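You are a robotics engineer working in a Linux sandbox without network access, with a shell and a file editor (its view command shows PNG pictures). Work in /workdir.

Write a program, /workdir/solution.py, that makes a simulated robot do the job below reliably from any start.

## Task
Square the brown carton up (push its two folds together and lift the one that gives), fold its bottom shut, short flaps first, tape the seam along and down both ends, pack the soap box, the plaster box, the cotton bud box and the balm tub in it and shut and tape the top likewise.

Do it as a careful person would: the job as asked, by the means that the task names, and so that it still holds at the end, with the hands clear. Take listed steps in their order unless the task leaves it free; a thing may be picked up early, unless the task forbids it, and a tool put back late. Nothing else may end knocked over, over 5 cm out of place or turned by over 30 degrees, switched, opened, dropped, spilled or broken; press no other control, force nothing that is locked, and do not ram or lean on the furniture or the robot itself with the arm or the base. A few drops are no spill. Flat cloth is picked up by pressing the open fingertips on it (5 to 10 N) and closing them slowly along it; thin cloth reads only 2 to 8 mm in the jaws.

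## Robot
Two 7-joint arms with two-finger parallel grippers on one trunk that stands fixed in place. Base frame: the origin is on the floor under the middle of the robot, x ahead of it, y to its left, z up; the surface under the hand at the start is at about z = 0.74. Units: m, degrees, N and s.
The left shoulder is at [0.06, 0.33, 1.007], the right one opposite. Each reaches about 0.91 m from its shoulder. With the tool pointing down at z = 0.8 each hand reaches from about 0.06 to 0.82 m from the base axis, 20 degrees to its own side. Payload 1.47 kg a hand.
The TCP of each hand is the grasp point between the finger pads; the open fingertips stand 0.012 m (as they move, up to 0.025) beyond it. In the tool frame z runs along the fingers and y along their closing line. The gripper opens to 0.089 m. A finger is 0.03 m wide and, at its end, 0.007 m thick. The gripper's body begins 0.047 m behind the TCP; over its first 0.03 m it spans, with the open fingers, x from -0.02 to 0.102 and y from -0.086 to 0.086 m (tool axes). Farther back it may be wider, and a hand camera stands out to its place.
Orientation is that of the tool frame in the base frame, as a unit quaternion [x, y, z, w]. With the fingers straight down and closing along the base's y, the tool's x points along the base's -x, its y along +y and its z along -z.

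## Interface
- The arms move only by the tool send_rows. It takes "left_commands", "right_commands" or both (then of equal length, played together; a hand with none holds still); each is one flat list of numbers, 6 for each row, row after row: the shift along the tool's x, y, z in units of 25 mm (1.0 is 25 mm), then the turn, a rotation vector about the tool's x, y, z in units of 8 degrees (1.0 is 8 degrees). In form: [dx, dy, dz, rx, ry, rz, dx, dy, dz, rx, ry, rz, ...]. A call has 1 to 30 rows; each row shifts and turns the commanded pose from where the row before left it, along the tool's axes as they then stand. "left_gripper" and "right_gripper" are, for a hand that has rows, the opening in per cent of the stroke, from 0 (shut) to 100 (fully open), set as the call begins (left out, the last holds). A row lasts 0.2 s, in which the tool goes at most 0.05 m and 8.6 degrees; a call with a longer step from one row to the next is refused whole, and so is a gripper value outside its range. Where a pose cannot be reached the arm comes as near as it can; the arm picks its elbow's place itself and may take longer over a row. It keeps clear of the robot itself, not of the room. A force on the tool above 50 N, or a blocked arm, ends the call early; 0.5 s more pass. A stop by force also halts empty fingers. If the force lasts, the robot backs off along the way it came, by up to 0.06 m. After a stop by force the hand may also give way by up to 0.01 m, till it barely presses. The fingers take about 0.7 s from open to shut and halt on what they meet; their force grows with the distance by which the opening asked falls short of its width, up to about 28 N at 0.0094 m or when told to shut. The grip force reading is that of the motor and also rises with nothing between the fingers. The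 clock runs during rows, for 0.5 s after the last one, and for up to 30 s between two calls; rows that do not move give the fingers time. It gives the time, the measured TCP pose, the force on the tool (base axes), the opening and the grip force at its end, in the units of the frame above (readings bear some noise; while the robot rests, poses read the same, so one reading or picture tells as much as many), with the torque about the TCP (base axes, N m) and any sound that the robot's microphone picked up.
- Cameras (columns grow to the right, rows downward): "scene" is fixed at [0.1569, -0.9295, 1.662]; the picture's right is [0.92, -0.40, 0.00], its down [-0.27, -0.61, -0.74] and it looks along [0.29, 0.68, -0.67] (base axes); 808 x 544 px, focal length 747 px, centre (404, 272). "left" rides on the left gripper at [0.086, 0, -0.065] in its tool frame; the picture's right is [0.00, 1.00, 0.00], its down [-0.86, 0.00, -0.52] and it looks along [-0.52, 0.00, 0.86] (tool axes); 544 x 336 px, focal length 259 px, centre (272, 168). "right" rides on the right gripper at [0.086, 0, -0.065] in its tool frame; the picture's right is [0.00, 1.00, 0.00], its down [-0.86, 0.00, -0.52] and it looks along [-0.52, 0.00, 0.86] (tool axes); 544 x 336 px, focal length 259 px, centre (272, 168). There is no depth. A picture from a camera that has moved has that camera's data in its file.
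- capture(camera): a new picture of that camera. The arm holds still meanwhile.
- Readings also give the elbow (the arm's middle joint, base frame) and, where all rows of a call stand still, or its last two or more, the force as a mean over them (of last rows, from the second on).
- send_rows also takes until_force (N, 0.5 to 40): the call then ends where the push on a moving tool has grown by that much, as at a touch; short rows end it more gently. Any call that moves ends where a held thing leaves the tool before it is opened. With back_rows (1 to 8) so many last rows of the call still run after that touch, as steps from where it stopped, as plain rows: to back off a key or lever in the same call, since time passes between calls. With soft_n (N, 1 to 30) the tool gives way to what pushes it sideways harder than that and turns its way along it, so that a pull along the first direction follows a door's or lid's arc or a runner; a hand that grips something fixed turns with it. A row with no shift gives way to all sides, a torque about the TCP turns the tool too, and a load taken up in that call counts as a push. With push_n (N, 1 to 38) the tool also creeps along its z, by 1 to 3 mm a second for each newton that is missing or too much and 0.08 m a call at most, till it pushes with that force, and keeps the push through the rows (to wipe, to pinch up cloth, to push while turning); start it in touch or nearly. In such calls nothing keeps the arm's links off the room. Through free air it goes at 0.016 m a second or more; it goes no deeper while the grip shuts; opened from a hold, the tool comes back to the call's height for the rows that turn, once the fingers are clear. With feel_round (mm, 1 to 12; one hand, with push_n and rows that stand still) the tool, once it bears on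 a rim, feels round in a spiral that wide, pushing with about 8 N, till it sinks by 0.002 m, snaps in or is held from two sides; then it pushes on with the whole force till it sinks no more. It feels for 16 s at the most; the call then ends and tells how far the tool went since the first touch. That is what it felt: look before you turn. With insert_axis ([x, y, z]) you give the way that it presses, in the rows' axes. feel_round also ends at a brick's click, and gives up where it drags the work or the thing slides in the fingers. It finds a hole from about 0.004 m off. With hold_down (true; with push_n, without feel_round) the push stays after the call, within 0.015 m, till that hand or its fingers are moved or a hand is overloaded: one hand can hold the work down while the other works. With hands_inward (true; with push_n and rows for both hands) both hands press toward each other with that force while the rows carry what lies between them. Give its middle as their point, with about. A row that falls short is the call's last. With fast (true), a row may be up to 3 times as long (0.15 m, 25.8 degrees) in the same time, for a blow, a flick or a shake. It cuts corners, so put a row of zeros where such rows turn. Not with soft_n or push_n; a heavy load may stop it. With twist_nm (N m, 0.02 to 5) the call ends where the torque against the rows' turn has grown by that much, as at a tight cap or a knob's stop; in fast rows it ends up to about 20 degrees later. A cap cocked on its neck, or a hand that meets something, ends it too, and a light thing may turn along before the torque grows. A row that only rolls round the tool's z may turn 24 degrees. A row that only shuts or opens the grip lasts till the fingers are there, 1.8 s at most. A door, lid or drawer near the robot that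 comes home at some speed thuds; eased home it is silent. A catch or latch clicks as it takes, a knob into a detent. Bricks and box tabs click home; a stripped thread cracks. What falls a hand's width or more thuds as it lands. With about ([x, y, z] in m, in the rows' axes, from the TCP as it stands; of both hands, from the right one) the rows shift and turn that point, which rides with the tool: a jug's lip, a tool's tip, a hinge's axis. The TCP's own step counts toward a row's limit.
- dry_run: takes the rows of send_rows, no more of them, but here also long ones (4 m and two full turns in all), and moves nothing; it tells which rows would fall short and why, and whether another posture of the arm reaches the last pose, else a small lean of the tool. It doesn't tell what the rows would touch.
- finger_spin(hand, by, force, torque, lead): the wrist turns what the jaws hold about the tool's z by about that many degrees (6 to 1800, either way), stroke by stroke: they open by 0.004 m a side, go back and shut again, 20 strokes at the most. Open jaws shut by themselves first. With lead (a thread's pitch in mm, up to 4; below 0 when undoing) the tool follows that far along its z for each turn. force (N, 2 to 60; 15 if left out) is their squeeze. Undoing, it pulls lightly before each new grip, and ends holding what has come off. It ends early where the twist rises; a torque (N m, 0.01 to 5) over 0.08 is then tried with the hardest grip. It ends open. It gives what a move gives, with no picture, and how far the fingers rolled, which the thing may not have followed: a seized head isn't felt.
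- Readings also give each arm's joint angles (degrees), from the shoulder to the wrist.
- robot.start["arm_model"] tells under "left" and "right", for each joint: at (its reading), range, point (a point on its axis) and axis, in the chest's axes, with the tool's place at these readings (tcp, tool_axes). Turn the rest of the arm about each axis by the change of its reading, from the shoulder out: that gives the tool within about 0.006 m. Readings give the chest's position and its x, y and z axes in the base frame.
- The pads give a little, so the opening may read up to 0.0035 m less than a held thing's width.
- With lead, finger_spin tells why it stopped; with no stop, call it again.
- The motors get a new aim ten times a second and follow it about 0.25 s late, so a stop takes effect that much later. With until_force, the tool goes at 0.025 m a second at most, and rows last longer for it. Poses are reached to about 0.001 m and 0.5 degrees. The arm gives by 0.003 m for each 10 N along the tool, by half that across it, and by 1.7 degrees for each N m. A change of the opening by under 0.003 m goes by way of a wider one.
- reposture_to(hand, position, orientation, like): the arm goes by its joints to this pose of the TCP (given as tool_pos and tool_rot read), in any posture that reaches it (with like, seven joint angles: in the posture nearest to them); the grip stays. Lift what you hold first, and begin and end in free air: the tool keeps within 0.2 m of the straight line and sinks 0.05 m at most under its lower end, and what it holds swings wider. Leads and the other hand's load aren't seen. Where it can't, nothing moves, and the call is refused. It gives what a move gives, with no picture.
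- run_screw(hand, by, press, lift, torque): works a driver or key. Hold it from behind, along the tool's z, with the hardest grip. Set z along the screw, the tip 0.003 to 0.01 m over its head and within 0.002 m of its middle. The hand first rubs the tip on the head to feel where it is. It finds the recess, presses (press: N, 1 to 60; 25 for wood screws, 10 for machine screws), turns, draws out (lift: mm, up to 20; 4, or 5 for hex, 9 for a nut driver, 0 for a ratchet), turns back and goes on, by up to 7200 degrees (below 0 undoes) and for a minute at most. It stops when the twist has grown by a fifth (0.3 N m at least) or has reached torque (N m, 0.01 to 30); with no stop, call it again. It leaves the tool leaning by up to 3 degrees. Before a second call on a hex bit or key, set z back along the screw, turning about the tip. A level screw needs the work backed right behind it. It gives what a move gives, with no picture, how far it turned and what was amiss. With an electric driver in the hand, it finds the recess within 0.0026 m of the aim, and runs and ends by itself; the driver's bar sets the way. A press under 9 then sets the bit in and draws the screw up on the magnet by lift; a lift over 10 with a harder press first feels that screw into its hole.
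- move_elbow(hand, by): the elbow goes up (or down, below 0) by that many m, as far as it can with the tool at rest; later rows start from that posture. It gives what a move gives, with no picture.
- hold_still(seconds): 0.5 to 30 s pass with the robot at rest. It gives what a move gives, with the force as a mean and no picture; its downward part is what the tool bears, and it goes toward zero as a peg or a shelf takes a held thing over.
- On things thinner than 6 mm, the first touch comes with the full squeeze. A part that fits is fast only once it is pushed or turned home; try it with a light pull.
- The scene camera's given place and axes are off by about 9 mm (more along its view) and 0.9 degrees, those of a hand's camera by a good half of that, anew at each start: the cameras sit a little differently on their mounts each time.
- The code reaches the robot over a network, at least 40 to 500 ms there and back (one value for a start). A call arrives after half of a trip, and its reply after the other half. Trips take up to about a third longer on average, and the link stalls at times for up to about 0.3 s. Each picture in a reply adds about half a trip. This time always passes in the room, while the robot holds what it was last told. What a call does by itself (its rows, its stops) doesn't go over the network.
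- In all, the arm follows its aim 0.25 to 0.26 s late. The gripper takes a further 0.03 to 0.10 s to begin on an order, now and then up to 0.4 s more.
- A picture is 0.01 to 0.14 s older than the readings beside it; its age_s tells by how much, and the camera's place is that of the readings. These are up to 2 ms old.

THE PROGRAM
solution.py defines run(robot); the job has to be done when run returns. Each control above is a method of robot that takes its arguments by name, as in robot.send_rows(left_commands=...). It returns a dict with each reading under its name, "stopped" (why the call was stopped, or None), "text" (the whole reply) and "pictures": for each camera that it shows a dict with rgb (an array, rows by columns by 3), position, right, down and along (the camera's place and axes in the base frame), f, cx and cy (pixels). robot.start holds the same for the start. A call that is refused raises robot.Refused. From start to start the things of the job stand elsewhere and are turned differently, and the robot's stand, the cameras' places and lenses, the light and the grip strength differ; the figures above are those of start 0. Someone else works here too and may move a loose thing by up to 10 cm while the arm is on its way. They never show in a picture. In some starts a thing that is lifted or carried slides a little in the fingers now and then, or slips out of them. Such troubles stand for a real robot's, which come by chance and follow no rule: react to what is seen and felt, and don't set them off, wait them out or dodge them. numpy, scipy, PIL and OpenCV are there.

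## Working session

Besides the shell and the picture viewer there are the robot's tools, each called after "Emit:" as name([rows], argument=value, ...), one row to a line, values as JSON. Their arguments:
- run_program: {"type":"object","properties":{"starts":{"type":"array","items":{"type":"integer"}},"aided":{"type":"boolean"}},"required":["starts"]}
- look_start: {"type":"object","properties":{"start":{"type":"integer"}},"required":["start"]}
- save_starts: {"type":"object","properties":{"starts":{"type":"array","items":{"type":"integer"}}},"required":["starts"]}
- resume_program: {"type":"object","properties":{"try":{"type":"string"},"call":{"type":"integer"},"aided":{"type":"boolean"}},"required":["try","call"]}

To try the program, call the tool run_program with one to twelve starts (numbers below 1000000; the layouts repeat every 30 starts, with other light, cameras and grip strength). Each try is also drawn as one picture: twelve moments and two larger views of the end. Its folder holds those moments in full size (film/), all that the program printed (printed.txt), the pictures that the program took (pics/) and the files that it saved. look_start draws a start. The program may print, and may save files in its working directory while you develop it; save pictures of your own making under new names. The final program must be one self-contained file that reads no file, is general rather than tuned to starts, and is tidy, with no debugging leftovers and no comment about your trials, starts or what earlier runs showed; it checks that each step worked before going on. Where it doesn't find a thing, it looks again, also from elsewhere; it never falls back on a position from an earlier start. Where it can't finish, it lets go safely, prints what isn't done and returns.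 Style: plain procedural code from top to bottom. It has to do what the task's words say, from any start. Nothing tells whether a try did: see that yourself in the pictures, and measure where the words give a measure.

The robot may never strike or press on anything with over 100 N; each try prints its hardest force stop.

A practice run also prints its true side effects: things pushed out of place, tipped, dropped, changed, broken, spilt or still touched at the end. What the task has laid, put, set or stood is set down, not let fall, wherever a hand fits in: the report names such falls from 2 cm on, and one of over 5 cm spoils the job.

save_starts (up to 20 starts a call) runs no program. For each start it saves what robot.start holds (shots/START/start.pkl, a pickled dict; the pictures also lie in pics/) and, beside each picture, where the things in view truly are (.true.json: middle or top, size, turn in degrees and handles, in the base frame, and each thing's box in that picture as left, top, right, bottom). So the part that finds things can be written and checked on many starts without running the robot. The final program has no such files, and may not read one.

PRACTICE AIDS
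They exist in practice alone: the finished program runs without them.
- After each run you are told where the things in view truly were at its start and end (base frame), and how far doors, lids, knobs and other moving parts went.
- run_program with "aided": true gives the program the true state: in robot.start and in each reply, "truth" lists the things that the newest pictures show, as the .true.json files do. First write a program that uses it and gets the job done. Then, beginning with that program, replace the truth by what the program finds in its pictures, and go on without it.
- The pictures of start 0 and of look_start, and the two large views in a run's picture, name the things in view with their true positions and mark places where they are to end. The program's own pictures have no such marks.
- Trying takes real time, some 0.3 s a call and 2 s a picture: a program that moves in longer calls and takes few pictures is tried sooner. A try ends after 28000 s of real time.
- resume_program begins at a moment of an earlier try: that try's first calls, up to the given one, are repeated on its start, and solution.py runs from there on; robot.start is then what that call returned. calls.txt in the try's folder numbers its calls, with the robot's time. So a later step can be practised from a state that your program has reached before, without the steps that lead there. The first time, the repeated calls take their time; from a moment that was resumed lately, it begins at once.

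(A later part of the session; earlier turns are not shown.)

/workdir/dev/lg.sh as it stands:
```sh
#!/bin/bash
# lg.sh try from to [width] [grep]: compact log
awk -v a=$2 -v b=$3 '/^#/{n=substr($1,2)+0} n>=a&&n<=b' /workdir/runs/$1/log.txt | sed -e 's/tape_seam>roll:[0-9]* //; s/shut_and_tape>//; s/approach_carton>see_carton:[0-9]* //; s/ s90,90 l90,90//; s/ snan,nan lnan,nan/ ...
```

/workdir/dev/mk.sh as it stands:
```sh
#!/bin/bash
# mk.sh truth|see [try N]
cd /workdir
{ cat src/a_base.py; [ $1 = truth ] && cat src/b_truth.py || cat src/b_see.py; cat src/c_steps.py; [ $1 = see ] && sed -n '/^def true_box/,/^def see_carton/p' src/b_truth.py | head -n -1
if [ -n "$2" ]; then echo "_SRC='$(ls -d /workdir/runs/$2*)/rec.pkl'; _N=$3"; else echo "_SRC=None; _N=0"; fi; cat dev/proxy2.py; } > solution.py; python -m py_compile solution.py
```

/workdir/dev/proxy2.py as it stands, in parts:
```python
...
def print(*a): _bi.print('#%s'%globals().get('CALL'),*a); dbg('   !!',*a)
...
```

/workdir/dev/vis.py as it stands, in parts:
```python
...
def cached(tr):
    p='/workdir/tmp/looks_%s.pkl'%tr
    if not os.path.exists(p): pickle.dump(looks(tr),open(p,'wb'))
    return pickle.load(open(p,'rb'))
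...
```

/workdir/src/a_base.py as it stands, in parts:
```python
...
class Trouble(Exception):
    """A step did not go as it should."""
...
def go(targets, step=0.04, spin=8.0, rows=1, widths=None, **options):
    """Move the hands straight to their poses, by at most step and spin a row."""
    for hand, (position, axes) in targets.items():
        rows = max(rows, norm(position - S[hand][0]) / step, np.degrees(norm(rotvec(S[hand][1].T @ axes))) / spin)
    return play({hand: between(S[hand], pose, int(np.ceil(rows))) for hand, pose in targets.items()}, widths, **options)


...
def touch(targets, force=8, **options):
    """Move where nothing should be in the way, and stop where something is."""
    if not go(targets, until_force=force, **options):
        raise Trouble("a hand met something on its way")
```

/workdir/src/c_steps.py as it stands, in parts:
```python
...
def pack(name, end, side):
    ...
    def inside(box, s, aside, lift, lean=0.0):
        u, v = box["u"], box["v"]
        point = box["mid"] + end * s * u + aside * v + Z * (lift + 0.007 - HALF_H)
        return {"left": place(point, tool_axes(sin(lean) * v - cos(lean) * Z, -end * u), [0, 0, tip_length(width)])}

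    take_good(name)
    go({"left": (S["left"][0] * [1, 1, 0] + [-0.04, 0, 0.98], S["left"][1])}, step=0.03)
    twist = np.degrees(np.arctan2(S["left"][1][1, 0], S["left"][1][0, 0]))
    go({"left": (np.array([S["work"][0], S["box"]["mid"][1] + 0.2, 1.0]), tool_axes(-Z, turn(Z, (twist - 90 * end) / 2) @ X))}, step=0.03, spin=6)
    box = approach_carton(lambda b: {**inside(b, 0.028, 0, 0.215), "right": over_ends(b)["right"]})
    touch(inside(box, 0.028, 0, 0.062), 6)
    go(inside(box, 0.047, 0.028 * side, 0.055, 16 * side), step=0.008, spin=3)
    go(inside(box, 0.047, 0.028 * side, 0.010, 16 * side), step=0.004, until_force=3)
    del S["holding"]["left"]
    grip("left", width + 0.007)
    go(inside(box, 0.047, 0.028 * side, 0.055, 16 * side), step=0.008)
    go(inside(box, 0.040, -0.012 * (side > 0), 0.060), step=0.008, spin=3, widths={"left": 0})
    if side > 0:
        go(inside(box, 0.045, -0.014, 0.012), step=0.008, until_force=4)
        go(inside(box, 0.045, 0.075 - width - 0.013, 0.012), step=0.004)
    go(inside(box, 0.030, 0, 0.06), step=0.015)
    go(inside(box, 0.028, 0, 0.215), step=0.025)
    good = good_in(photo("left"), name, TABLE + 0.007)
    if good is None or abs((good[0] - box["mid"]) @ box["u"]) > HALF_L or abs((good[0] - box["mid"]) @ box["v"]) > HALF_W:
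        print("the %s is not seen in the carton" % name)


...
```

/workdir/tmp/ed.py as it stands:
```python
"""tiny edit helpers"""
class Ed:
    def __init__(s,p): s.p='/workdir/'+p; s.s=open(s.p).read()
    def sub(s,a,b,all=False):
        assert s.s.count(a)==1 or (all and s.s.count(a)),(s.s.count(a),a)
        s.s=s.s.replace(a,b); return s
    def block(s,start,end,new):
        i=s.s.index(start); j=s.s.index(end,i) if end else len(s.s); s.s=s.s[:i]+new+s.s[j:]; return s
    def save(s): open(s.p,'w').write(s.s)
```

```bash
cd /workdir; bash dev/lg.sh 053_start82 233 310 150 | sed -E 's/ B\[[^]]*\] y[-0-9]* W[0-9]* (bo|up)( s[^ ]* l[^ ]*)?//' | grep -v look_down; grep taped runs/053_start82/log.txt
```

```text
#233 pack>take_good:1070 t492 L[526,357,816] F[0,0,0] w74 soa[518,326,761] y-90 t0
#234 pack>take_good:1070 t495 L[525,357,793] F[-1,0,3] w74 STOP row 2 (left hand): the force on the tool changed by as much
#235 pack>take_good:1074 t496 L[526,355,792] F[-2,0,6] w75
#236 pack>take_good:1077 t498 L[526,378,792] F[1,-4,6] w75
#237 pack>take_good:1078 t501 L[524,357,791] F[-1,1,3] w74
#238 pack>take_good:1079 t502 L[525,356,820] F[0,0,0] w74
#239 pack>take_good:1065 t503 L[526,355,897] F[0,0,0] w74
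#240 pack>take_good:1066 t504 L[525,356,847] F[1,0,1] w74
#241 pack>take_good:1067 PIC left =good_i [520,328,763] y90 up0,0,10 q78
#242 pack>take_good:1065 t506 L[519,328,898] F[0,0,0] w74
#243 pack>take_good:1066 t507 L[521,328,848] F[0,0,1] w74
#244 pack>take_good:1067 PIC left =good_i [519,327,762] y90 up0,0,10 q68
#245 pack>take_good:1070 t509 L[520,328,818] F[0,0,0] w74
#246 pack>take_good:1070 t511 L[520,327,789] F[0,2,2] w74 STOP row 2 (left hand): the force on the tool changed by as much
#247 pack>take_good:1074 t513 L[520,326,788] F[0,-1,4] w75
#248 pack>take_good:1077 t515 L[519,350,786] F[-1,-1,0] w74 soa[518,340,761] y-90 t0
#249 pack>take_good:1078 t518 L[519,327,785] F[1,1,1] w74 pla[524,258,759] y-90 t0
#250 pack>take_good:1079 t519 L[518,326,815] F[1,0,0] w74
#251 pack>take_good:1065 t520 L[518,328,898] F[-1,-1,0] w74
#252 pack>take_good:1066 t522 L[519,327,847] F[-1,0,0] w74
#253 pack>take_good:1067 PIC left =good_i [520,339,762] y89 up0,0,10 q81
#254 pack>take_good:1070 t524 L[517,339,816] F[-1,-1,0] w74
#255 pack>take_good:1070 t526 L[518,338,775] F[-1,1,0] w74
#256 take_good>grip:250 t528 L[518,339,775] F[0,0,0] w52
#257 pack>take_good:1087 t529 L[519,339,856] F[0,0,-1] w52 soa[520,339,842] y-91 t0
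#258 pack:1100 t531 L[478,338,979] F[0,0,-2] w52 soa[478,338,964] y-91 t0
#259 pack:1102 t533 L[483,114,997] F[-1,0,0] w52 soa[484,114,983] y-45 t0
#260 pack>approach_carton:590 t535 L[482,-115,982] F[0,0,-1] w52 R[480,-311,970] F[-1,0,1] w60 soa[481,-114,967] y-1 t0
#261 PIC left
#262 PIC right =carton f0,0,0,-0 q181
#263 pack>touch:280 t542 L[481,-115,870] F[0,0,-1] w52 soa[481,-114,856] y-1 t0 STOP row 4 (left hand): the force
#264 let_go:1139 t543 L[481,-113,904] F[0,1,-1] w52 soa[481,-112,890] y-1 t0
#265 let_go:1139 t545 R[479,-339,992] F[0,0,0] w60
#266 let_go>rise:275 t546 L[481,-112,999] F[0,-1,-1] w52 soa[481,-112,985] y-1 t0
#267 let_go:1142 t551 L[521,340,998] F[0,0,-1] w52 soa[521,339,983] y-91 t0
#268 let_go:1143 t553 L[521,341,827] F[1,0,-1] w52 soa[522,341,813] y-91 t0
#269 let_go:1144 t556 L[520,341,779] F[0,0,-1] w52 soa[521,341,764] y-91 t0
#270 let_go>grip:250 t558 L[520,341,778] F[0,0,0] w66 soa[521,341,761] y-91 t0
#271 let_go>rise:275 t560 L[522,340,1002] F[0,1,0] w66
#272 let_go>rise:275 t561 R[479,-338,1000] F[0,-1,0] w60
#284 pack>take_good:1065 t583 L[521,346,898] F[-1,1,0] w74
#285 pack>take_good:1066 t584 L[521,346,848] F[-1,1,1] w74
#286 pack>take_good:1067 PIC left =good_i [523,343,763] y89 up0,0,10 q80
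#287 pack>take_good:1070 t586 L[524,344,818] F[0,0,0] w74
#288 pack>take_good:1070 t588 L[524,343,778] F[0,0,0] w74
#289 take_good>grip:250 t590 L[524,342,778] F[-1,-1,1] w52
#290 pack>take_good:1087 t592 L[523,343,858] F[1,0,-2] w52 soa[521,343,841] y-91 t1
#291 pack:1100 t594 L[482,343,982] F[0,0,-1] w52 soa[480,343,965] y-91 t0
#292 pack:1102 t596 L[485,116,1002] F[0,0,-1] w52 soa[483,114,985] y-46 t1
#293 pack>approach_carton:590 t599 L[483,-112,986] F[0,-1,0] w52 R[479,-310,971] F[0,0,0] w89 soa[483,-114,969] y-1 t0
#294 PIC left
#295 PIC right =carton f0,-1,1,-2 q185
#296 pack>touch:280 t607 L[482,-113,831] F[0,0,-1] w52 soa[482,-115,814] y-1 t0
#297 pack:1105 t609 L[504,-132,822] F[1,0,-1] w52 soa[509,-134,806] y-1 t16
#298 pack:1106 t612 L[505,-133,785] F[0,1,0] w52 soa[510,-135,769] y-1 t16 STOP row 12 (left hand): the force o
#299 pack>grip:250 t614 L[504,-132,785] F[0,-1,0] w59 soa[511,-135,762] y-1 t0
#300 pack:1109 t616 L[503,-130,823] F[0,1,-1] w59
#301 pack:1110 t618 L[470,-122,830] F[0,0,0] w0
#302 pack:1112 t620 L[467,-128,781] F[0,-1,0] w0
#303 pack:1113 t622 L[490,-128,781] F[0,0,0] w0 soa[529,-136,762] y-2 t0
#304 pack:1114 t624 L[480,-112,829] F[0,0,0] w0
#305 pack:1115 t626 L[482,-109,983] F[1,0,0] w0
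#306 pack:1116 PIC left =good_i [529,-134,764] y-4 up0,0,10 q47

   =taped True q[36, 36, 33, 8, 10, 11, 10]
   =taped True q[23, 21, 19, 9, 15, 26, 30]
   =taped True q[24, 22, 20, 8, 13, 15, 15]
   =taped True q[19, 17, 17, 14, 10, 9, 16]
```

```bash
cd /workdir; python - <<'E'
import sys; sys.path.insert(0,'/workdir/tmp')
from ed import Ed
e=Ed('src/c_steps.py')
e.sub('''    touch(inside(box, 0.028, 0, 0.062), 6)
    go(inside(box, 0.047, 0.028 * side, 0.055, 16 * side), step=0.008, spin=3)
''','''    # The hand is nearly as wide as the carton: it leans, so that its knuckles pass the flaps' edges one after the other.
    for aside, lift in ((0.028, 0.19), (0.029, 0.104), (0.016, 0.096), (0.016, 0.06)):
        touch(inside(box, 0.028, aside * side, lift, 16 * side), 7, spin=3)
    go(inside(box, 0.047, 0.028 * side, 0.055, 16 * side), step=0.008)
''')
e.sub('''        print("the %s is not seen in the carton" % name)''','''        raise Trouble("the %s is not seen in the carton" % name)''')
e.save()
E
bash dev/mk.sh see
```

```text
(no output)
```

Emit:
run_program(starts=[27,34,53,66,68,77,84,85], aided=true)

```text
start 27: the program ran to its end; ended at 1104 s after 506 calls; force stops 0; side effects: none; picture: runs/054_start27/film.png
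truly, at the start (base frame, m): soap box middle [0.482, 0.336, 0.761], turned 69.0 degrees; brown carton inside top [0.376, -0.005, 0.818], turned -90.0 degrees; plaster box middle [0.514, 0.42, 0.759], turned 69.0 degrees; cotton bud box middle [0.368, 0.379, 0.763], turned 69.0 degrees; balm tub middle [0.401, 0.463, 0.762], turned 69.0 degrees; goods board middle [0.44, 0.4, 0.744], turned 69.0 degrees; brown carton left top flap middle [0.506, 0.03, 0.748], turned to 0.0 degrees (shut 90.0, open 0.0); brown carton front top flap middle [0.51, -0.005, 0.742], turned to 0.0 degrees (shut 90.0, open 0.0); brown carton left wall middle [0.421, 0.03, 0.748], turned to 2.0 degrees (shut 90.0, open 0.0); brown carton left bottom flap middle [0.336, 0.03, 0.748], turned to 0.0 degrees (shut 90.0, open 0.0); brown carton back top flap middle [0.51, -0.155, 0.751], turned to 0.0 degrees (shut 90.0, open 0.0); brown carton front bottom flap middle [0.332, -0.005, 0.742], turned to 0.0 degrees (shut 90.0, open 0.0); brown carton back wall middle [0.421, -0.155, 0.751], turned to 178.0 degrees (shut 90.0, open 0.0); brown carton right top flap middle [0.506, -0.19, 0.744], turned to -0.0 degrees (shut 90.0, open 0.0); brown carton right wall middle [0.421, -0.19, 0.744], turned to 2.0 degrees (shut 90.0, open 0.0); brown carton back bottom flap middle [0.332, -0.155, 0.751], turned to 0.0 degrees (shut 90.0, open 0.0)
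truly, at the end (base frame, m): brown carton middle [0.494, -0.094, 0.792], turned -94.0 degrees; brown carton right top flap middle [0.413, -0.162, 0.839], turned to 90.0 degrees (shut 90.0, open 0.0); brown carton left top flap middle [0.422, -0.015, 0.839], turned to 90.0 degrees (shut 90.0, open 0.0); brown carton right wall middle [0.411, -0.2, 0.792], turned to 89.9 degrees (shut 90.0, open 0.0); brown carton left wall middle [0.424, 0.023, 0.792], turned to 89.9 degrees (shut 90.0, open 0.0); red tape gun middle [0.486, -0.39, 0.769], turned -18.0 degrees; brown carton back top flap middle [0.379, -0.086, 0.843], turned to 90.3 degrees (shut 90.0, open 0.0); brown carton front top flap middle [0.456, -0.091, 0.843], turned to 90.3 degrees (shut 90.0, open 0.0); brown carton back wall middle [0.341, -0.084, 0.792], turned to 90.1 degrees (shut 90.0, open 0.0); goods board middle [0.44, 0.4, 0.744], turned 69.0 degrees
truly, parts that move: brown carton left top flap turns from 90 (shut) to 0 (open) degrees: 0 at the start, 0 to 137 on the way, 90 at the end; brown carton front top flap turns from 90 (shut) to 0 (open) degrees: 0 at the start, -2.6 to 90.3 on the way, 90.3 at the end; brown carton left wall turns from 90 (shut) to 0 (open) degrees: 2 at the start, 2 to 135 on the way, 89.9 at the end; brown carton left bottom flap turns from 90 (shut) to 0 (open) degrees: 0 at the start, 0 to 141.6 on the way, 89.7 at the end; brown carton back top flap turns from 90 (shut) to 0 (open) degrees: 0 at the start, -2.6 to 90.3 on the way, 90.3 at the end; brown carton front bottom flap turns from 90 (shut) to 0 (open) degrees: 0 at the start, 0 to 90.3 on the way, 90 at the end; brown carton back wall turns from 90 (shut) to 0 (open) degrees: 178 at the start, 45 to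 178 on the way, 90.1 at the end; brown carton right top flap turns from 90 (shut) to 0 (open) degrees: -0 at the start, -0 to 136.5 on the way, 90 at the end
calls 506

start 34: the program ran to its end; ended at 967 s after 485 calls; force stops 0; side effects: none; picture: runs/054_start34/film.png
truly, at the start (base frame, m): brown carton middle [0.571, -0.055, 0.742], turned -90.0 degrees; soap box middle [0.522, 0.261, 0.761], turned -91.0 degrees; brown carton inside top [0.526, -0.055, 0.818], turned -90.0 degrees; plaster box middle [0.52, 0.171, 0.759], turned -91.0 degrees; cotton bud box middle [0.644, 0.259, 0.763], turned -91.0 degrees; balm tub middle [0.642, 0.169, 0.762], turned -91.0 degrees; brown carton back bottom flap middle [0.482, -0.205, 0.751], turned to 0.0 degrees (shut 90.0, open 0.0); brown carton front bottom flap middle [0.482, -0.055, 0.742], turned to 0.0 degrees (shut 90.0, open 0.0); brown carton left bottom flap middle [0.486, -0.02, 0.748], turned to 0.0 degrees (shut 90.0, open 0.0); brown carton back wall middle [0.571, -0.205, 0.751], turned to 178.0 degrees (shut 90.0, open 0.0); brown carton left wall middle [0.571, -0.02, 0.748], turned to 2.0 degrees (shut 90.0, open 0.0); brown carton back top flap middle [0.66, -0.205, 0.751], turned to 0.0 degrees (shut 90.0, open 0.0); brown carton front top flap middle [0.66, -0.055, 0.742], turned to 0.0 degrees (shut 90.0, open 0.0); brown carton left top flap middle [0.656, -0.02, 0.748], turned to 0.0 degrees (shut 90.0, open 0.0); goods board middle [0.583, 0.215, 0.744], turned -91.0 degrees; red tape gun middle [0.621, -0.47, 0.769], turned 13.0 degrees
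truly, at the end (base frame, m): brown carton middle [0.567, -0.099, 0.792], turned -97.0 degrees; brown carton left top flap middle [0.499, -0.017, 0.839], turned to 90.0 degrees (shut 90.0, open 0.0); brown carton right top flap middle [0.482, -0.164, 0.839], turned to 90.0 degrees (shut 90.0, open 0.0); brown carton left wall middle [0.504, 0.021, 0.792], turned to 89.8 degrees (shut 90.0, open 0.0); brown carton right wall middle [0.478, -0.202, 0.792], turned to 89.8 degrees (shut 90.0, open 0.0); goods board middle [0.583, 0.215, 0.744], turned -91.0 degrees; brown carton back top flap middle [0.452, -0.086, 0.843], turned to 90.3 degrees (shut 90.0, open 0.0); brown carton front top flap middle [0.529, -0.095, 0.843], turned to 90.3 degrees (shut 90.0, open 0.0); brown carton back wall middle [0.414, -0.082, 0.792], turned to 90.2 degrees (shut 90.0, open 0.0); red tape gun middle [0.604, -0.479, 0.769], turned 13.0 degrees
truly, parts that move: brown carton back bottom flap turns from 90 (shut) to 0 (open) degrees: 0 at the start, 0 to 90.3 on the way, 90 at the end; brown carton front bottom flap turns from 90 (shut) to 0 (open) degrees: 0 at the start, 0 to 90.3 on the way, 90 at the end; brown carton left bottom flap turns from 90 (shut) to 0 (open) degrees: 0 at the start, 0 to 141.7 on the way, 89.7 at the end; brown carton back wall turns from 90 (shut) to 0 (open) degrees: 178 at the start, 45 to 178 on the way, 90.2 at the end; brown carton left wall turns from 90 (shut) to 0 (open) degrees: 2 at the start, 2 to 135 on the way, 89.8 at the end; brown carton back top flap turns from 90 (shut) to 0 (open) degrees: 0 at the start, -2.9 to 90.3 on the way, 90.3 at the end; brown carton front top flap turns from 90 (shut) to 0 (open) degrees: 0 at the start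, -2.2 to 90.3 on the way, 90.3 at the end; brown carton left top flap turns from 90 (shut) to 0 (open) degrees: 0 at the start, 0 to 137.5 on the way, 90 at the end
calls 485

start 53: the program ran to its end; ended at 905 s after 542 calls; force stops 0; side effects: none; picture: runs/054_start53/film.png
truly, at the start (base frame, m): brown carton middle [0.568, -0.004, 0.742], turned -89.0 degrees; soap box middle [0.751, 0.345, 0.761], turned 99.0 degrees; brown carton inside top [0.523, -0.005, 0.818], turned -89.0 degrees; plaster box middle [0.737, 0.434, 0.759], turned 99.0 degrees; cotton bud box middle [0.631, 0.325, 0.763], turned 99.0 degrees; balm tub middle [0.616, 0.414, 0.762], turned 99.0 degrees; brown carton front bottom flap middle [0.479, -0.006, 0.742], turned to 0.0 degrees (shut 90.0, open 0.0); brown carton left bottom flap middle [0.483, 0.03, 0.748], turned to 0.0 degrees (shut 90.0, open 0.0); brown carton back bottom flap middle [0.481, -0.156, 0.751], turned to 0.0 degrees (shut 90.0, open 0.0); brown carton left wall middle [0.567, 0.031, 0.748], turned to 2.0 degrees (shut 90.0, open 0.0); brown carton back wall middle [0.57, -0.154, 0.751], turned to 178.0 degrees (shut 90.0, open 0.0); brown carton right bottom flap middle [0.486, -0.191, 0.744], turned to -0.0 degrees (shut 90.0, open 0.0); brown carton right wall middle [0.571, -0.19, 0.744], turned to 2.0 degrees (shut 90.0, open 0.0); brown carton front top flap middle [0.657, -0.003, 0.742], turned to 0.0 degrees (shut 90.0, open 0.0); brown carton left top flap middle [0.652, 0.032, 0.748], turned to 0.0 degrees (shut 90.0, open 0.0); brown carton back top flap middle [0.659, -0.153, 0.751], turned to 0.0 degrees (shut 90.0, open 0.0)
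truly, at the end (base frame, m): brown carton middle [0.563, -0.079, 0.792], turned -90.0 degrees; soap box middle [0.535, -0.129, 0.762], turned -180.0 degrees; brown carton inside top [0.486, -0.08, 0.748], turned -90.0 degrees; plaster box middle [0.464, -0.133, 0.76], turned -176.0 degrees; cotton bud box middle [0.484, 0.08, 0.757], turned 38.0 degrees; balm tub middle [0.616, 0.414, 0.762], turned 99.0 degrees; brown carton right top flap middle [0.487, -0.195, 0.877], turned to 0.0 degrees (shut 90.0, open 0.0); brown carton back top flap middle [0.409, -0.087, 0.881], turned to -1.4 degrees (shut 90.0, open 0.0); brown carton right wall middle [0.487, -0.195, 0.792], turned to 87.4 degrees (shut 90.0, open 0.0); brown carton front top flap middle [0.564, -0.079, 0.881], turned to -1.5 degrees (shut 90.0, open 0.0); goods board middle [0.683, 0.379, 0.744], turned 99.0 degrees; brown carton left top flap middle [0.486, 0.028, 0.877], turned to 1.5 degrees (shut 90.0, open 0.0); brown carton back wall middle [0.41, -0.087, 0.793], turned to 92.6 degrees (shut 90.0, open 0.0); brown carton right bottom flap middle [0.485, -0.157, 0.746], turned to 89.7 degrees (shut 90.0, open 0.0); red tape gun middle [0.584, -0.426, 0.769], turned 7.0 degrees; brown carton left wall middle [0.485, 0.029, 0.792], turned to 87.4 degrees (shut 90.0, open 0.0)
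truly, parts that move: brown carton front bottom flap turns from 90 (shut) to 0 (open) degrees: 0 at the start, 0 to 90.3 on the way, 90.1 at the end; brown carton left bottom flap turns from 90 (shut) to 0 (open) degrees: 0 at the start, 0 to 141.4 on the way, 89.8 at the end; brown carton back bottom flap turns from 90 (shut) to 0 (open) degrees: 0 at the start, 0 to 90.3 on the way, 89.9 at the end; brown carton left wall turns from 90 (shut) to 0 (open) degrees: 2 at the start, 2 to 135 on the way, 87.4 at the end; brown carton back wall turns from 90 (shut) to 0 (open) degrees: 178 at the start, 45 to 178 on the way, 92.6 at the end; brown carton right bottom flap turns from 90 (shut) to 0 (open) degrees: -0 at the start, -0 to 142.4 on the way, 89.7 at the end; brown carton right wall turns from 90 (shut) to 0 (open) degrees: 2 at the start, 2 to 135 on the way, 87.4 at the end; brown carton front top flap turns from 90 (shut) to 0 (open) degrees: 0 at the start, -2.5 to 0.8 on the way, -1.5 at the end
#300 Trouble: a thing slipped out of the left hand
#366 Trouble: the fingers find no room beside the cotton bud box
#425 Trouble: the fingers find no room beside the cotton bud box
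#483 Trouble: the fingers find no room beside the cotton bud box
#542 Trouble: the fingers find no room beside the cotton bud box
#542 Not done: pack the cotton bud box, pack the balm tub, fold the top's short flaps, shut and tape the top
calls 542

start 66: the program ran to its end; ended at 1020 s after 484 calls; force stops 0; side effects: none; picture: runs/054_start66/film.png
truly, at the start (base frame, m): brown carton middle [0.471, -0.055, 0.742], turned -90.0 degrees; soap box middle [0.424, 0.255, 0.761], turned -90.0 degrees; brown carton inside top [0.426, -0.055, 0.818], turned -90.0 degrees; plaster box middle [0.424, 0.165, 0.759], turned -90.0 degrees; cotton bud box middle [0.546, 0.255, 0.763], turned -90.0 degrees; balm tub middle [0.546, 0.165, 0.762], turned -90.0 degrees; brown carton back wall middle [0.471, -0.205, 0.751], turned to 178.0 degrees (shut 90.0, open 0.0); brown carton back bottom flap middle [0.382, -0.205, 0.751], turned to 0.0 degrees (shut 90.0, open 0.0); brown carton left wall middle [0.471, -0.02, 0.748], turned to 2.0 degrees (shut 90.0, open 0.0); brown carton front bottom flap middle [0.382, -0.055, 0.742], turned to 0.0 degrees (shut 90.0, open 0.0); brown carton left bottom flap middle [0.386, -0.02, 0.748], turned to 0.0 degrees (shut 90.0, open 0.0); brown carton right wall middle [0.471, -0.24, 0.744], turned to 2.0 degrees (shut 90.0, open 0.0); brown carton back top flap middle [0.56, -0.205, 0.751], turned to 0.0 degrees (shut 90.0, open 0.0); brown carton right bottom flap middle [0.386, -0.24, 0.744], turned to -0.0 degrees (shut 90.0, open 0.0); brown carton front top flap middle [0.56, -0.055, 0.742], turned to 0.0 degrees (shut 90.0, open 0.0); goods board middle [0.486, 0.21, 0.744], turned -90.0 degrees
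truly, at the end (base frame, m): brown carton middle [0.49, -0.097, 0.792], turned -95.0 degrees; brown carton right top flap middle [0.406, -0.164, 0.839], turned to 90.0 degrees (shut 90.0, open 0.0); brown carton left top flap middle [0.42, -0.017, 0.839], turned to 90.0 degrees (shut 90.0, open 0.0); brown carton right wall middle [0.403, -0.202, 0.792], turned to 89.9 degrees (shut 90.0, open 0.0); brown carton left wall middle [0.423, 0.021, 0.792], turned to 89.9 degrees (shut 90.0, open 0.0); goods board middle [0.486, 0.21, 0.744], turned -90.0 degrees; brown carton back top flap middle [0.375, -0.087, 0.843], turned to 90.3 degrees (shut 90.0, open 0.0); brown carton front top flap middle [0.452, -0.094, 0.843], turned to 90.3 degrees (shut 90.0, open 0.0); brown carton back wall middle [0.337, -0.083, 0.792], turned to 90.1 degrees (shut 90.0, open 0.0); red tape gun middle [0.522, -0.473, 0.769], turned 16.0 degrees
truly, parts that move: brown carton back wall turns from 90 (shut) to 0 (open) degrees: 178 at the start, 45 to 178 on the way, 90.1 at the end; brown carton back bottom flap turns from 90 (shut) to 0 (open) degrees: 0 at the start, 0 to 90.3 on the way, 90 at the end; brown carton left wall turns from 90 (shut) to 0 (open) degrees: 2 at the start, 2 to 135 on the way, 89.9 at the end; brown carton front bottom flap turns from 90 (shut) to 0 (open) degrees: 0 at the start, 0 to 90.3 on the way, 90 at the end; brown carton left bottom flap turns from 90 (shut) to 0 (open) degrees: 0 at the start, 0 to 142.3 on the way, 89.7 at the end; brown carton right wall turns from 90 (shut) to 0 (open) degrees: 2 at the start, 2 to 135 on the way, 89.9 at the end; brown carton back top flap turns from 90 (shut) to 0 (open) degrees: 0 at the start, -4.4 to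 90.3 on the way, 90.3 at the end; brown carton right bottom flap turns from 90 (shut) to 0 (open) degrees: -0 at the start, -0 to 141.5 on the way, 89.7 at the end
calls 484

start 68: the program ran to its end; ended at 873 s after 457 calls; force stops 2, the hardest at 73 N; side effects: none; picture: runs/054_start68/film.png
truly, at the start (base frame, m): brown carton middle [0.421, -0.055, 0.742], turned -90.0 degrees; soap box middle [0.374, 0.255, 0.761], turned -90.0 degrees; brown carton inside top [0.376, -0.055, 0.818], turned -90.0 degrees; plaster box middle [0.374, 0.165, 0.759], turned -90.0 degrees; cotton bud box middle [0.496, 0.255, 0.763], turned -90.0 degrees; balm tub middle [0.496, 0.165, 0.762], turned -90.0 degrees; brown carton back wall middle [0.421, -0.205, 0.751], turned to 178.0 degrees (shut 90.0, open 0.0); brown carton back top flap middle [0.51, -0.205, 0.751], turned to 0.0 degrees (shut 90.0, open 0.0); brown carton right wall middle [0.421, -0.24, 0.744], turned to 2.0 degrees (shut 90.0, open 0.0); brown carton back bottom flap middle [0.332, -0.205, 0.751], turned to 0.0 degrees (shut 90.0, open 0.0); brown carton right top flap middle [0.506, -0.24, 0.744], turned to -0.0 degrees (shut 90.0, open 0.0); brown carton left wall middle [0.421, -0.02, 0.748], turned to 2.0 degrees (shut 90.0, open 0.0); brown carton front top flap middle [0.51, -0.055, 0.742], turned to 0.0 degrees (shut 90.0, open 0.0); goods board middle [0.436, 0.21, 0.744], turned -90.0 degrees; brown carton left top flap middle [0.506, -0.02, 0.748], turned to 0.0 degrees (shut 90.0, open 0.0); brown carton right bottom flap middle [0.336, -0.24, 0.744], turned to -0.0 degrees (shut 90.0, open 0.0)
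truly, at the end (base frame, m): brown carton middle [0.372, -0.342, 0.792], turned -149.0 degrees; brown carton inside top [0.332, -0.276, 0.748], turned -149.0 degrees; plaster box middle [0.282, -0.28, 0.76], turned -62.0 degrees; balm tub middle [0.355, -0.233, 0.764], turned 119.0 degrees; brown carton back top flap middle [0.307, -0.237, 0.866], turned to 53.0 degrees (shut 90.0, open 0.0); brown carton front top flap middle [0.355, -0.314, 0.863], turned to 59.0 degrees (shut 90.0, open 0.0); brown carton right top flap middle [0.268, -0.314, 0.841], turned to 87.5 degrees (shut 90.0, open 0.0); brown carton left top flap middle [0.395, -0.239, 0.841], turned to 87.8 degrees (shut 90.0, open 0.0); brown carton right wall middle [0.236, -0.334, 0.792], turned to 89.6 degrees (shut 90.0, open 0.0); brown carton back wall middle [0.292, -0.211, 0.792], turned to 90.4 degrees (shut 90.0, open 0.0); brown carton left wall middle [0.428, -0.219, 0.792], turned to 89.6 degrees (shut 90.0, open 0.0); brown carton back bottom flap middle [0.311, -0.244, 0.742], turned to 90.0 degrees (shut 90.0, open 0.0); brown carton front bottom flap middle [0.352, -0.31, 0.742], turned to 90.0 degrees (shut 90.0, open 0.0); red tape gun middle [0.372, -0.449, 0.81], turned -91.0 degrees; brown carton left bottom flap middle [0.395, -0.239, 0.745], turned to 89.7 degrees (shut 90.0, open 0.0); goods board middle [0.436, 0.21, 0.744], turned -90.0 degrees
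truly, parts that move: brown carton back wall turns from 90 (shut) to 0 (open) degrees: 178 at the start, 45 to 178 on the way, 90.4 at the end; brown carton back top flap turns from 90 (shut) to 0 (open) degrees: 0 at the start, -4.2 to 90.3 on the way, 53 at the end; brown carton right wall turns from 90 (shut) to 0 (open) degrees: 2 at the start, 2 to 135 on the way, 89.6 at the end; brown carton back bottom flap turns from 90 (shut) to 0 (open) degrees: 0 at the start, 0 to 90.3 on the way, 90 at the end; brown carton right top flap turns from 90 (shut) to 0 (open) degrees: -0 at the start, -0 to 137.5 on the way, 87.5 at the end; brown carton left wall turns from 90 (shut) to 0 (open) degrees: 2 at the start, 2 to 135 on the way, 89.6 at the end; brown carton front top flap turns from 90 (shut) to 0 (open) degrees: 0 at the start, -3 to 90.3 on the way, 59 at the end; brown carton left top flap turns from 90 (shut) to 0 (open) degrees: 0 at the start, 0 to 136.4 on the way, 87.8 at the end
#358 Trouble: a short flap does not stay down
#421 Trouble: a pose is out of reach
#428 Trouble: the arm met something
#431 Trouble: the arm met something
#437 Trouble: a thing slipped out of the right hand
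#457 Trouble: the carton is not to be seen
#457 Not done: shut and tape the top
calls 457

start 77: the program ran to its end; ended at 1000 s after 478 calls; force stops 0; side effects: none; picture: runs/054_start77/film.png
truly, at the start (base frame, m): brown carton middle [0.471, 0.045, 0.742], turned -90.0 degrees; soap box middle [0.424, 0.355, 0.761], turned -90.0 degrees; brown carton inside top [0.426, 0.045, 0.818], turned -90.0 degrees; plaster box middle [0.424, 0.265, 0.759], turned -90.0 degrees; cotton bud box middle [0.546, 0.355, 0.763], turned -90.0 degrees; balm tub middle [0.546, 0.265, 0.762], turned -90.0 degrees; goods board middle [0.486, 0.31, 0.744], turned -90.0 degrees; brown carton back bottom flap middle [0.382, -0.105, 0.751], turned to 0.0 degrees (shut 90.0, open 0.0); brown carton back wall middle [0.471, -0.105, 0.751], turned to 178.0 degrees (shut 90.0, open 0.0); brown carton right bottom flap middle [0.386, -0.14, 0.744], turned to -0.0 degrees (shut 90.0, open 0.0); brown carton front bottom flap middle [0.382, 0.045, 0.742], turned to 0.0 degrees (shut 90.0, open 0.0); brown carton right wall middle [0.471, -0.14, 0.744], turned to 2.0 degrees (shut 90.0, open 0.0); brown carton left bottom flap middle [0.386, 0.08, 0.748], turned to 0.0 degrees (shut 90.0, open 0.0); brown carton left wall middle [0.471, 0.08, 0.748], turned to 2.0 degrees (shut 90.0, open 0.0); brown carton back top flap middle [0.56, -0.105, 0.751], turned to 0.0 degrees (shut 90.0, open 0.0); brown carton right top flap middle [0.556, -0.14, 0.744], turned to -0.0 degrees (shut 90.0, open 0.0)
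truly, at the end (base frame, m): brown carton middle [0.49, -0.094, 0.792], turned -93.0 degrees; brown carton left top flap middle [0.417, -0.017, 0.839], turned to 90.0 degrees (shut 90.0, open 0.0); brown carton right top flap middle [0.409, -0.164, 0.839], turned to 90.0 degrees (shut 90.0, open 0.0); brown carton left wall middle [0.418, 0.021, 0.792], turned to 89.6 degrees (shut 90.0, open 0.0); brown carton right wall middle [0.408, -0.202, 0.792], turned to 89.6 degrees (shut 90.0, open 0.0); red tape gun middle [0.54, -0.346, 0.769], turned 3.0 degrees; brown carton front top flap middle [0.452, -0.092, 0.843], turned to 90.3 degrees (shut 90.0, open 0.0); brown carton back top flap middle [0.374, -0.089, 0.843], turned to 90.3 degrees (shut 90.0, open 0.0); goods board middle [0.486, 0.31, 0.744], turned -90.0 degrees; brown carton back wall middle [0.336, -0.088, 0.792], turned to 90.4 degrees (shut 90.0, open 0.0)
truly, parts that move: brown carton back bottom flap turns from 90 (shut) to 0 (open) degrees: 0 at the start, -0.6 to 90.3 on the way, 90 at the end; brown carton back wall turns from 90 (shut) to 0 (open) degrees: 178 at the start, 45 to 178 on the way, 90.4 at the end; brown carton right bottom flap turns from 90 (shut) to 0 (open) degrees: -0 at the start, -0 to 142.1 on the way, 89.7 at the end; brown carton front bottom flap turns from 90 (shut) to 0 (open) degrees: 0 at the start, -0.4 to 90.3 on the way, 90 at the end; brown carton right wall turns from 90 (shut) to 0 (open) degrees: 2 at the start, 2 to 135 on the way, 89.6 at the end; brown carton left bottom flap turns from 90 (shut) to 0 (open) degrees: 0 at the start, 0 to 141.8 on the way, 89.7 at the end; brown carton left wall turns from 90 (shut) to 0 (open) degrees: 2 at the start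, 2 to 135 on the way, 89.6 at the end; brown carton back top flap turns from 90 (shut) to 0 (open) degrees: 0 at the start, -4 to 90.3 on the way, 90.3 at the end
calls 478

start 84: the program ran to its end; ended at 1053 s after 545 calls; force stops 0; side effects: none; picture: runs/054_start84/film.png
truly, at the start (base frame, m): soap box middle [0.682, 0.253, 0.761], turned 89.0 degrees; brown carton inside top [0.426, -0.055, 0.818], turned -90.0 degrees; plaster box middle [0.684, 0.342, 0.759], turned 89.0 degrees; cotton bud box middle [0.56, 0.255, 0.763], turned 89.0 degrees; balm tub middle [0.562, 0.345, 0.762], turned 89.0 degrees; brown carton left wall middle [0.471, -0.02, 0.748], turned to 2.0 degrees (shut 90.0, open 0.0); brown carton left bottom flap middle [0.386, -0.02, 0.748], turned to 0.0 degrees (shut 90.0, open 0.0); brown carton front bottom flap middle [0.382, -0.055, 0.742], turned to 0.0 degrees (shut 90.0, open 0.0); brown carton back wall middle [0.471, -0.205, 0.751], turned to 178.0 degrees (shut 90.0, open 0.0); brown carton left top flap middle [0.556, -0.02, 0.748], turned to 0.0 degrees (shut 90.0, open 0.0); brown carton front top flap middle [0.56, -0.055, 0.742], turned to 0.0 degrees (shut 90.0, open 0.0); brown carton back bottom flap middle [0.382, -0.205, 0.751], turned to 0.0 degrees (shut 90.0, open 0.0); brown carton back top flap middle [0.56, -0.205, 0.751], turned to 0.0 degrees (shut 90.0, open 0.0); brown carton right wall middle [0.471, -0.24, 0.744], turned to 2.0 degrees (shut 90.0, open 0.0); brown carton right bottom flap middle [0.386, -0.24, 0.744], turned to -0.0 degrees (shut 90.0, open 0.0); brown carton right top flap middle [0.556, -0.24, 0.744], turned to -0.0 degrees (shut 90.0, open 0.0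)
truly, at the end (base frame, m): brown carton middle [0.498, -0.096, 0.792], turned -96.0 degrees; brown carton right top flap middle [0.414, -0.162, 0.839], turned to 90.0 degrees (shut 90.0, open 0.0); brown carton left top flap middle [0.428, -0.016, 0.839], turned to 90.0 degrees (shut 90.0, open 0.0); brown carton right wall middle [0.41, -0.2, 0.792], turned to 89.8 degrees (shut 90.0, open 0.0); brown carton left wall middle [0.432, 0.022, 0.792], turned to 89.8 degrees (shut 90.0, open 0.0); brown carton back top flap middle [0.383, -0.086, 0.843], turned to 90.3 degrees (shut 90.0, open 0.0); brown carton front top flap middle [0.46, -0.093, 0.843], turned to 90.3 degrees (shut 90.0, open 0.0); red tape gun middle [0.498, -0.445, 0.769], turned 4.0 degrees; brown carton back wall middle [0.345, -0.082, 0.792], turned to 90.2 degrees (shut 90.0, open 0.0); goods board middle [0.621, 0.299, 0.744], turned 89.0 degrees
truly, parts that move: brown carton left wall turns from 90 (shut) to 0 (open) degrees: 2 at the start, 2 to 135 on the way, 89.8 at the end; brown carton left bottom flap turns from 90 (shut) to 0 (open) degrees: 0 at the start, 0 to 140.4 on the way, 89.7 at the end; brown carton front bottom flap turns from 90 (shut) to 0 (open) degrees: 0 at the start, 0 to 90.3 on the way, 90 at the end; brown carton back wall turns from 90 (shut) to 0 (open) degrees: 178 at the start, 45 to 178 on the way, 90.2 at the end; brown carton left top flap turns from 90 (shut) to 0 (open) degrees: 0 at the start, 0 to 137.9 on the way, 90 at the end; brown carton front top flap turns from 90 (shut) to 0 (open) degrees: 0 at the start, -3 to 90.3 on the way, 90.3 at the end; brown carton back bottom flap turns from 90 (shut) to 0 (open) degrees: 0 at the start, 0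 to 90.3 on the way, 90 at the end; brown carton back top flap turns from 90 (shut) to 0 (open) degrees: 0 at the start, -3.5 to 90.3 on the way, 90.3 at the end
#306 Trouble: the carton is not where it should be
#367 Trouble: the carton is not where it should be
calls 545

start 85: the program ran to its end; ended at 1107 s after 576 calls; force stops 0; side effects: none; picture: runs/054_start85/film.png
truly, at the start (base frame, m): brown carton middle [0.471, -0.055, 0.742], turned -90.0 degrees; soap box middle [0.494, 0.253, 0.761], turned 89.0 degrees; brown carton inside top [0.426, -0.055, 0.818], turned -90.0 degrees; plaster box middle [0.495, 0.343, 0.759], turned 89.0 degrees; cotton bud box middle [0.372, 0.255, 0.763], turned 89.0 degrees; balm tub middle [0.373, 0.345, 0.762], turned 89.0 degrees; brown carton back wall middle [0.471, -0.205, 0.751], turned to 178.0 degrees (shut 90.0, open 0.0); brown carton back bottom flap middle [0.382, -0.205, 0.751], turned to 0.0 degrees (shut 90.0, open 0.0); brown carton left wall middle [0.471, -0.02, 0.748], turned to 2.0 degrees (shut 90.0, open 0.0); brown carton front bottom flap middle [0.382, -0.055, 0.742], turned to 0.0 degrees (shut 90.0, open 0.0); brown carton left bottom flap middle [0.386, -0.02, 0.748], turned to 0.0 degrees (shut 90.0, open 0.0); brown carton right wall middle [0.471, -0.24, 0.744], turned to 2.0 degrees (shut 90.0, open 0.0); brown carton back top flap middle [0.56, -0.205, 0.751], turned to 0.0 degrees (shut 90.0, open 0.0); brown carton right bottom flap middle [0.386, -0.24, 0.744], turned to -0.0 degrees (shut 90.0, open 0.0); brown carton front top flap middle [0.56, -0.055, 0.742], turned to 0.0 degrees (shut 90.0, open 0.0); brown carton left top flap middle [0.556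, -0.02, 0.748], turned to 0.0 degrees (shut 90.0, open 0.0)
truly, at the end (base frame, m): brown carton middle [0.491, -0.099, 0.792], turned -97.0 degrees; brown carton left top flap middle [0.424, -0.017, 0.839], turned to 90.0 degrees (shut 90.0, open 0.0); brown carton right top flap middle [0.406, -0.163, 0.839], turned to 90.0 degrees (shut 90.0, open 0.0); brown carton left wall middle [0.429, 0.021, 0.792], turned to 89.7 degrees (shut 90.0, open 0.0); brown carton right wall middle [0.401, -0.201, 0.792], turned to 89.7 degrees (shut 90.0, open 0.0); brown carton front top flap middle [0.453, -0.094, 0.843], turned to 90.3 degrees (shut 90.0, open 0.0); brown carton back top flap middle [0.376, -0.085, 0.843], turned to 90.3 degrees (shut 90.0, open 0.0); goods board middle [0.433, 0.299, 0.744], turned 89.0 degrees; red tape gun middle [0.5, -0.474, 0.769], turned 12.0 degrees; brown carton back wall middle [0.339, -0.08, 0.792], turned to 90.3 degrees (shut 90.0, open 0.0)
truly, parts that move: brown carton back wall turns from 90 (shut) to 0 (open) degrees: 178 at the start, 45 to 178 on the way, 90.3 at the end; brown carton back bottom flap turns from 90 (shut) to 0 (open) degrees: 0 at the start, 0 to 90.3 on the way, 90 at the end; brown carton left wall turns from 90 (shut) to 0 (open) degrees: 2 at the start, 2 to 135 on the way, 89.7 at the end; brown carton front bottom flap turns from 90 (shut) to 0 (open) degrees: 0 at the start, 0 to 90.3 on the way, 90 at the end; brown carton left bottom flap turns from 90 (shut) to 0 (open) degrees: 0 at the start, 0 to 139.8 on the way, 89.7 at the end; brown carton right wall turns from 90 (shut) to 0 (open) degrees: 2 at the start, 2 to 135 on the way, 89.7 at the end; brown carton back top flap turns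 from 90 (shut) to 0 (open) degrees: 0 at the start, -3.3 to 90.3 on the way, 90.3 at the end; brown carton right bottom flap turns from 90 (shut) to 0 (open) degrees: -0 at the start, -0 to 143.1 on the way, 89.7 at the end
#78 Trouble: a short flap does not stay down
#212 Trouble: the carton is not where it should be
#233 Trouble: the carton is not where it should be
#367 Trouble: the carton is not where it should be
calls 576
```

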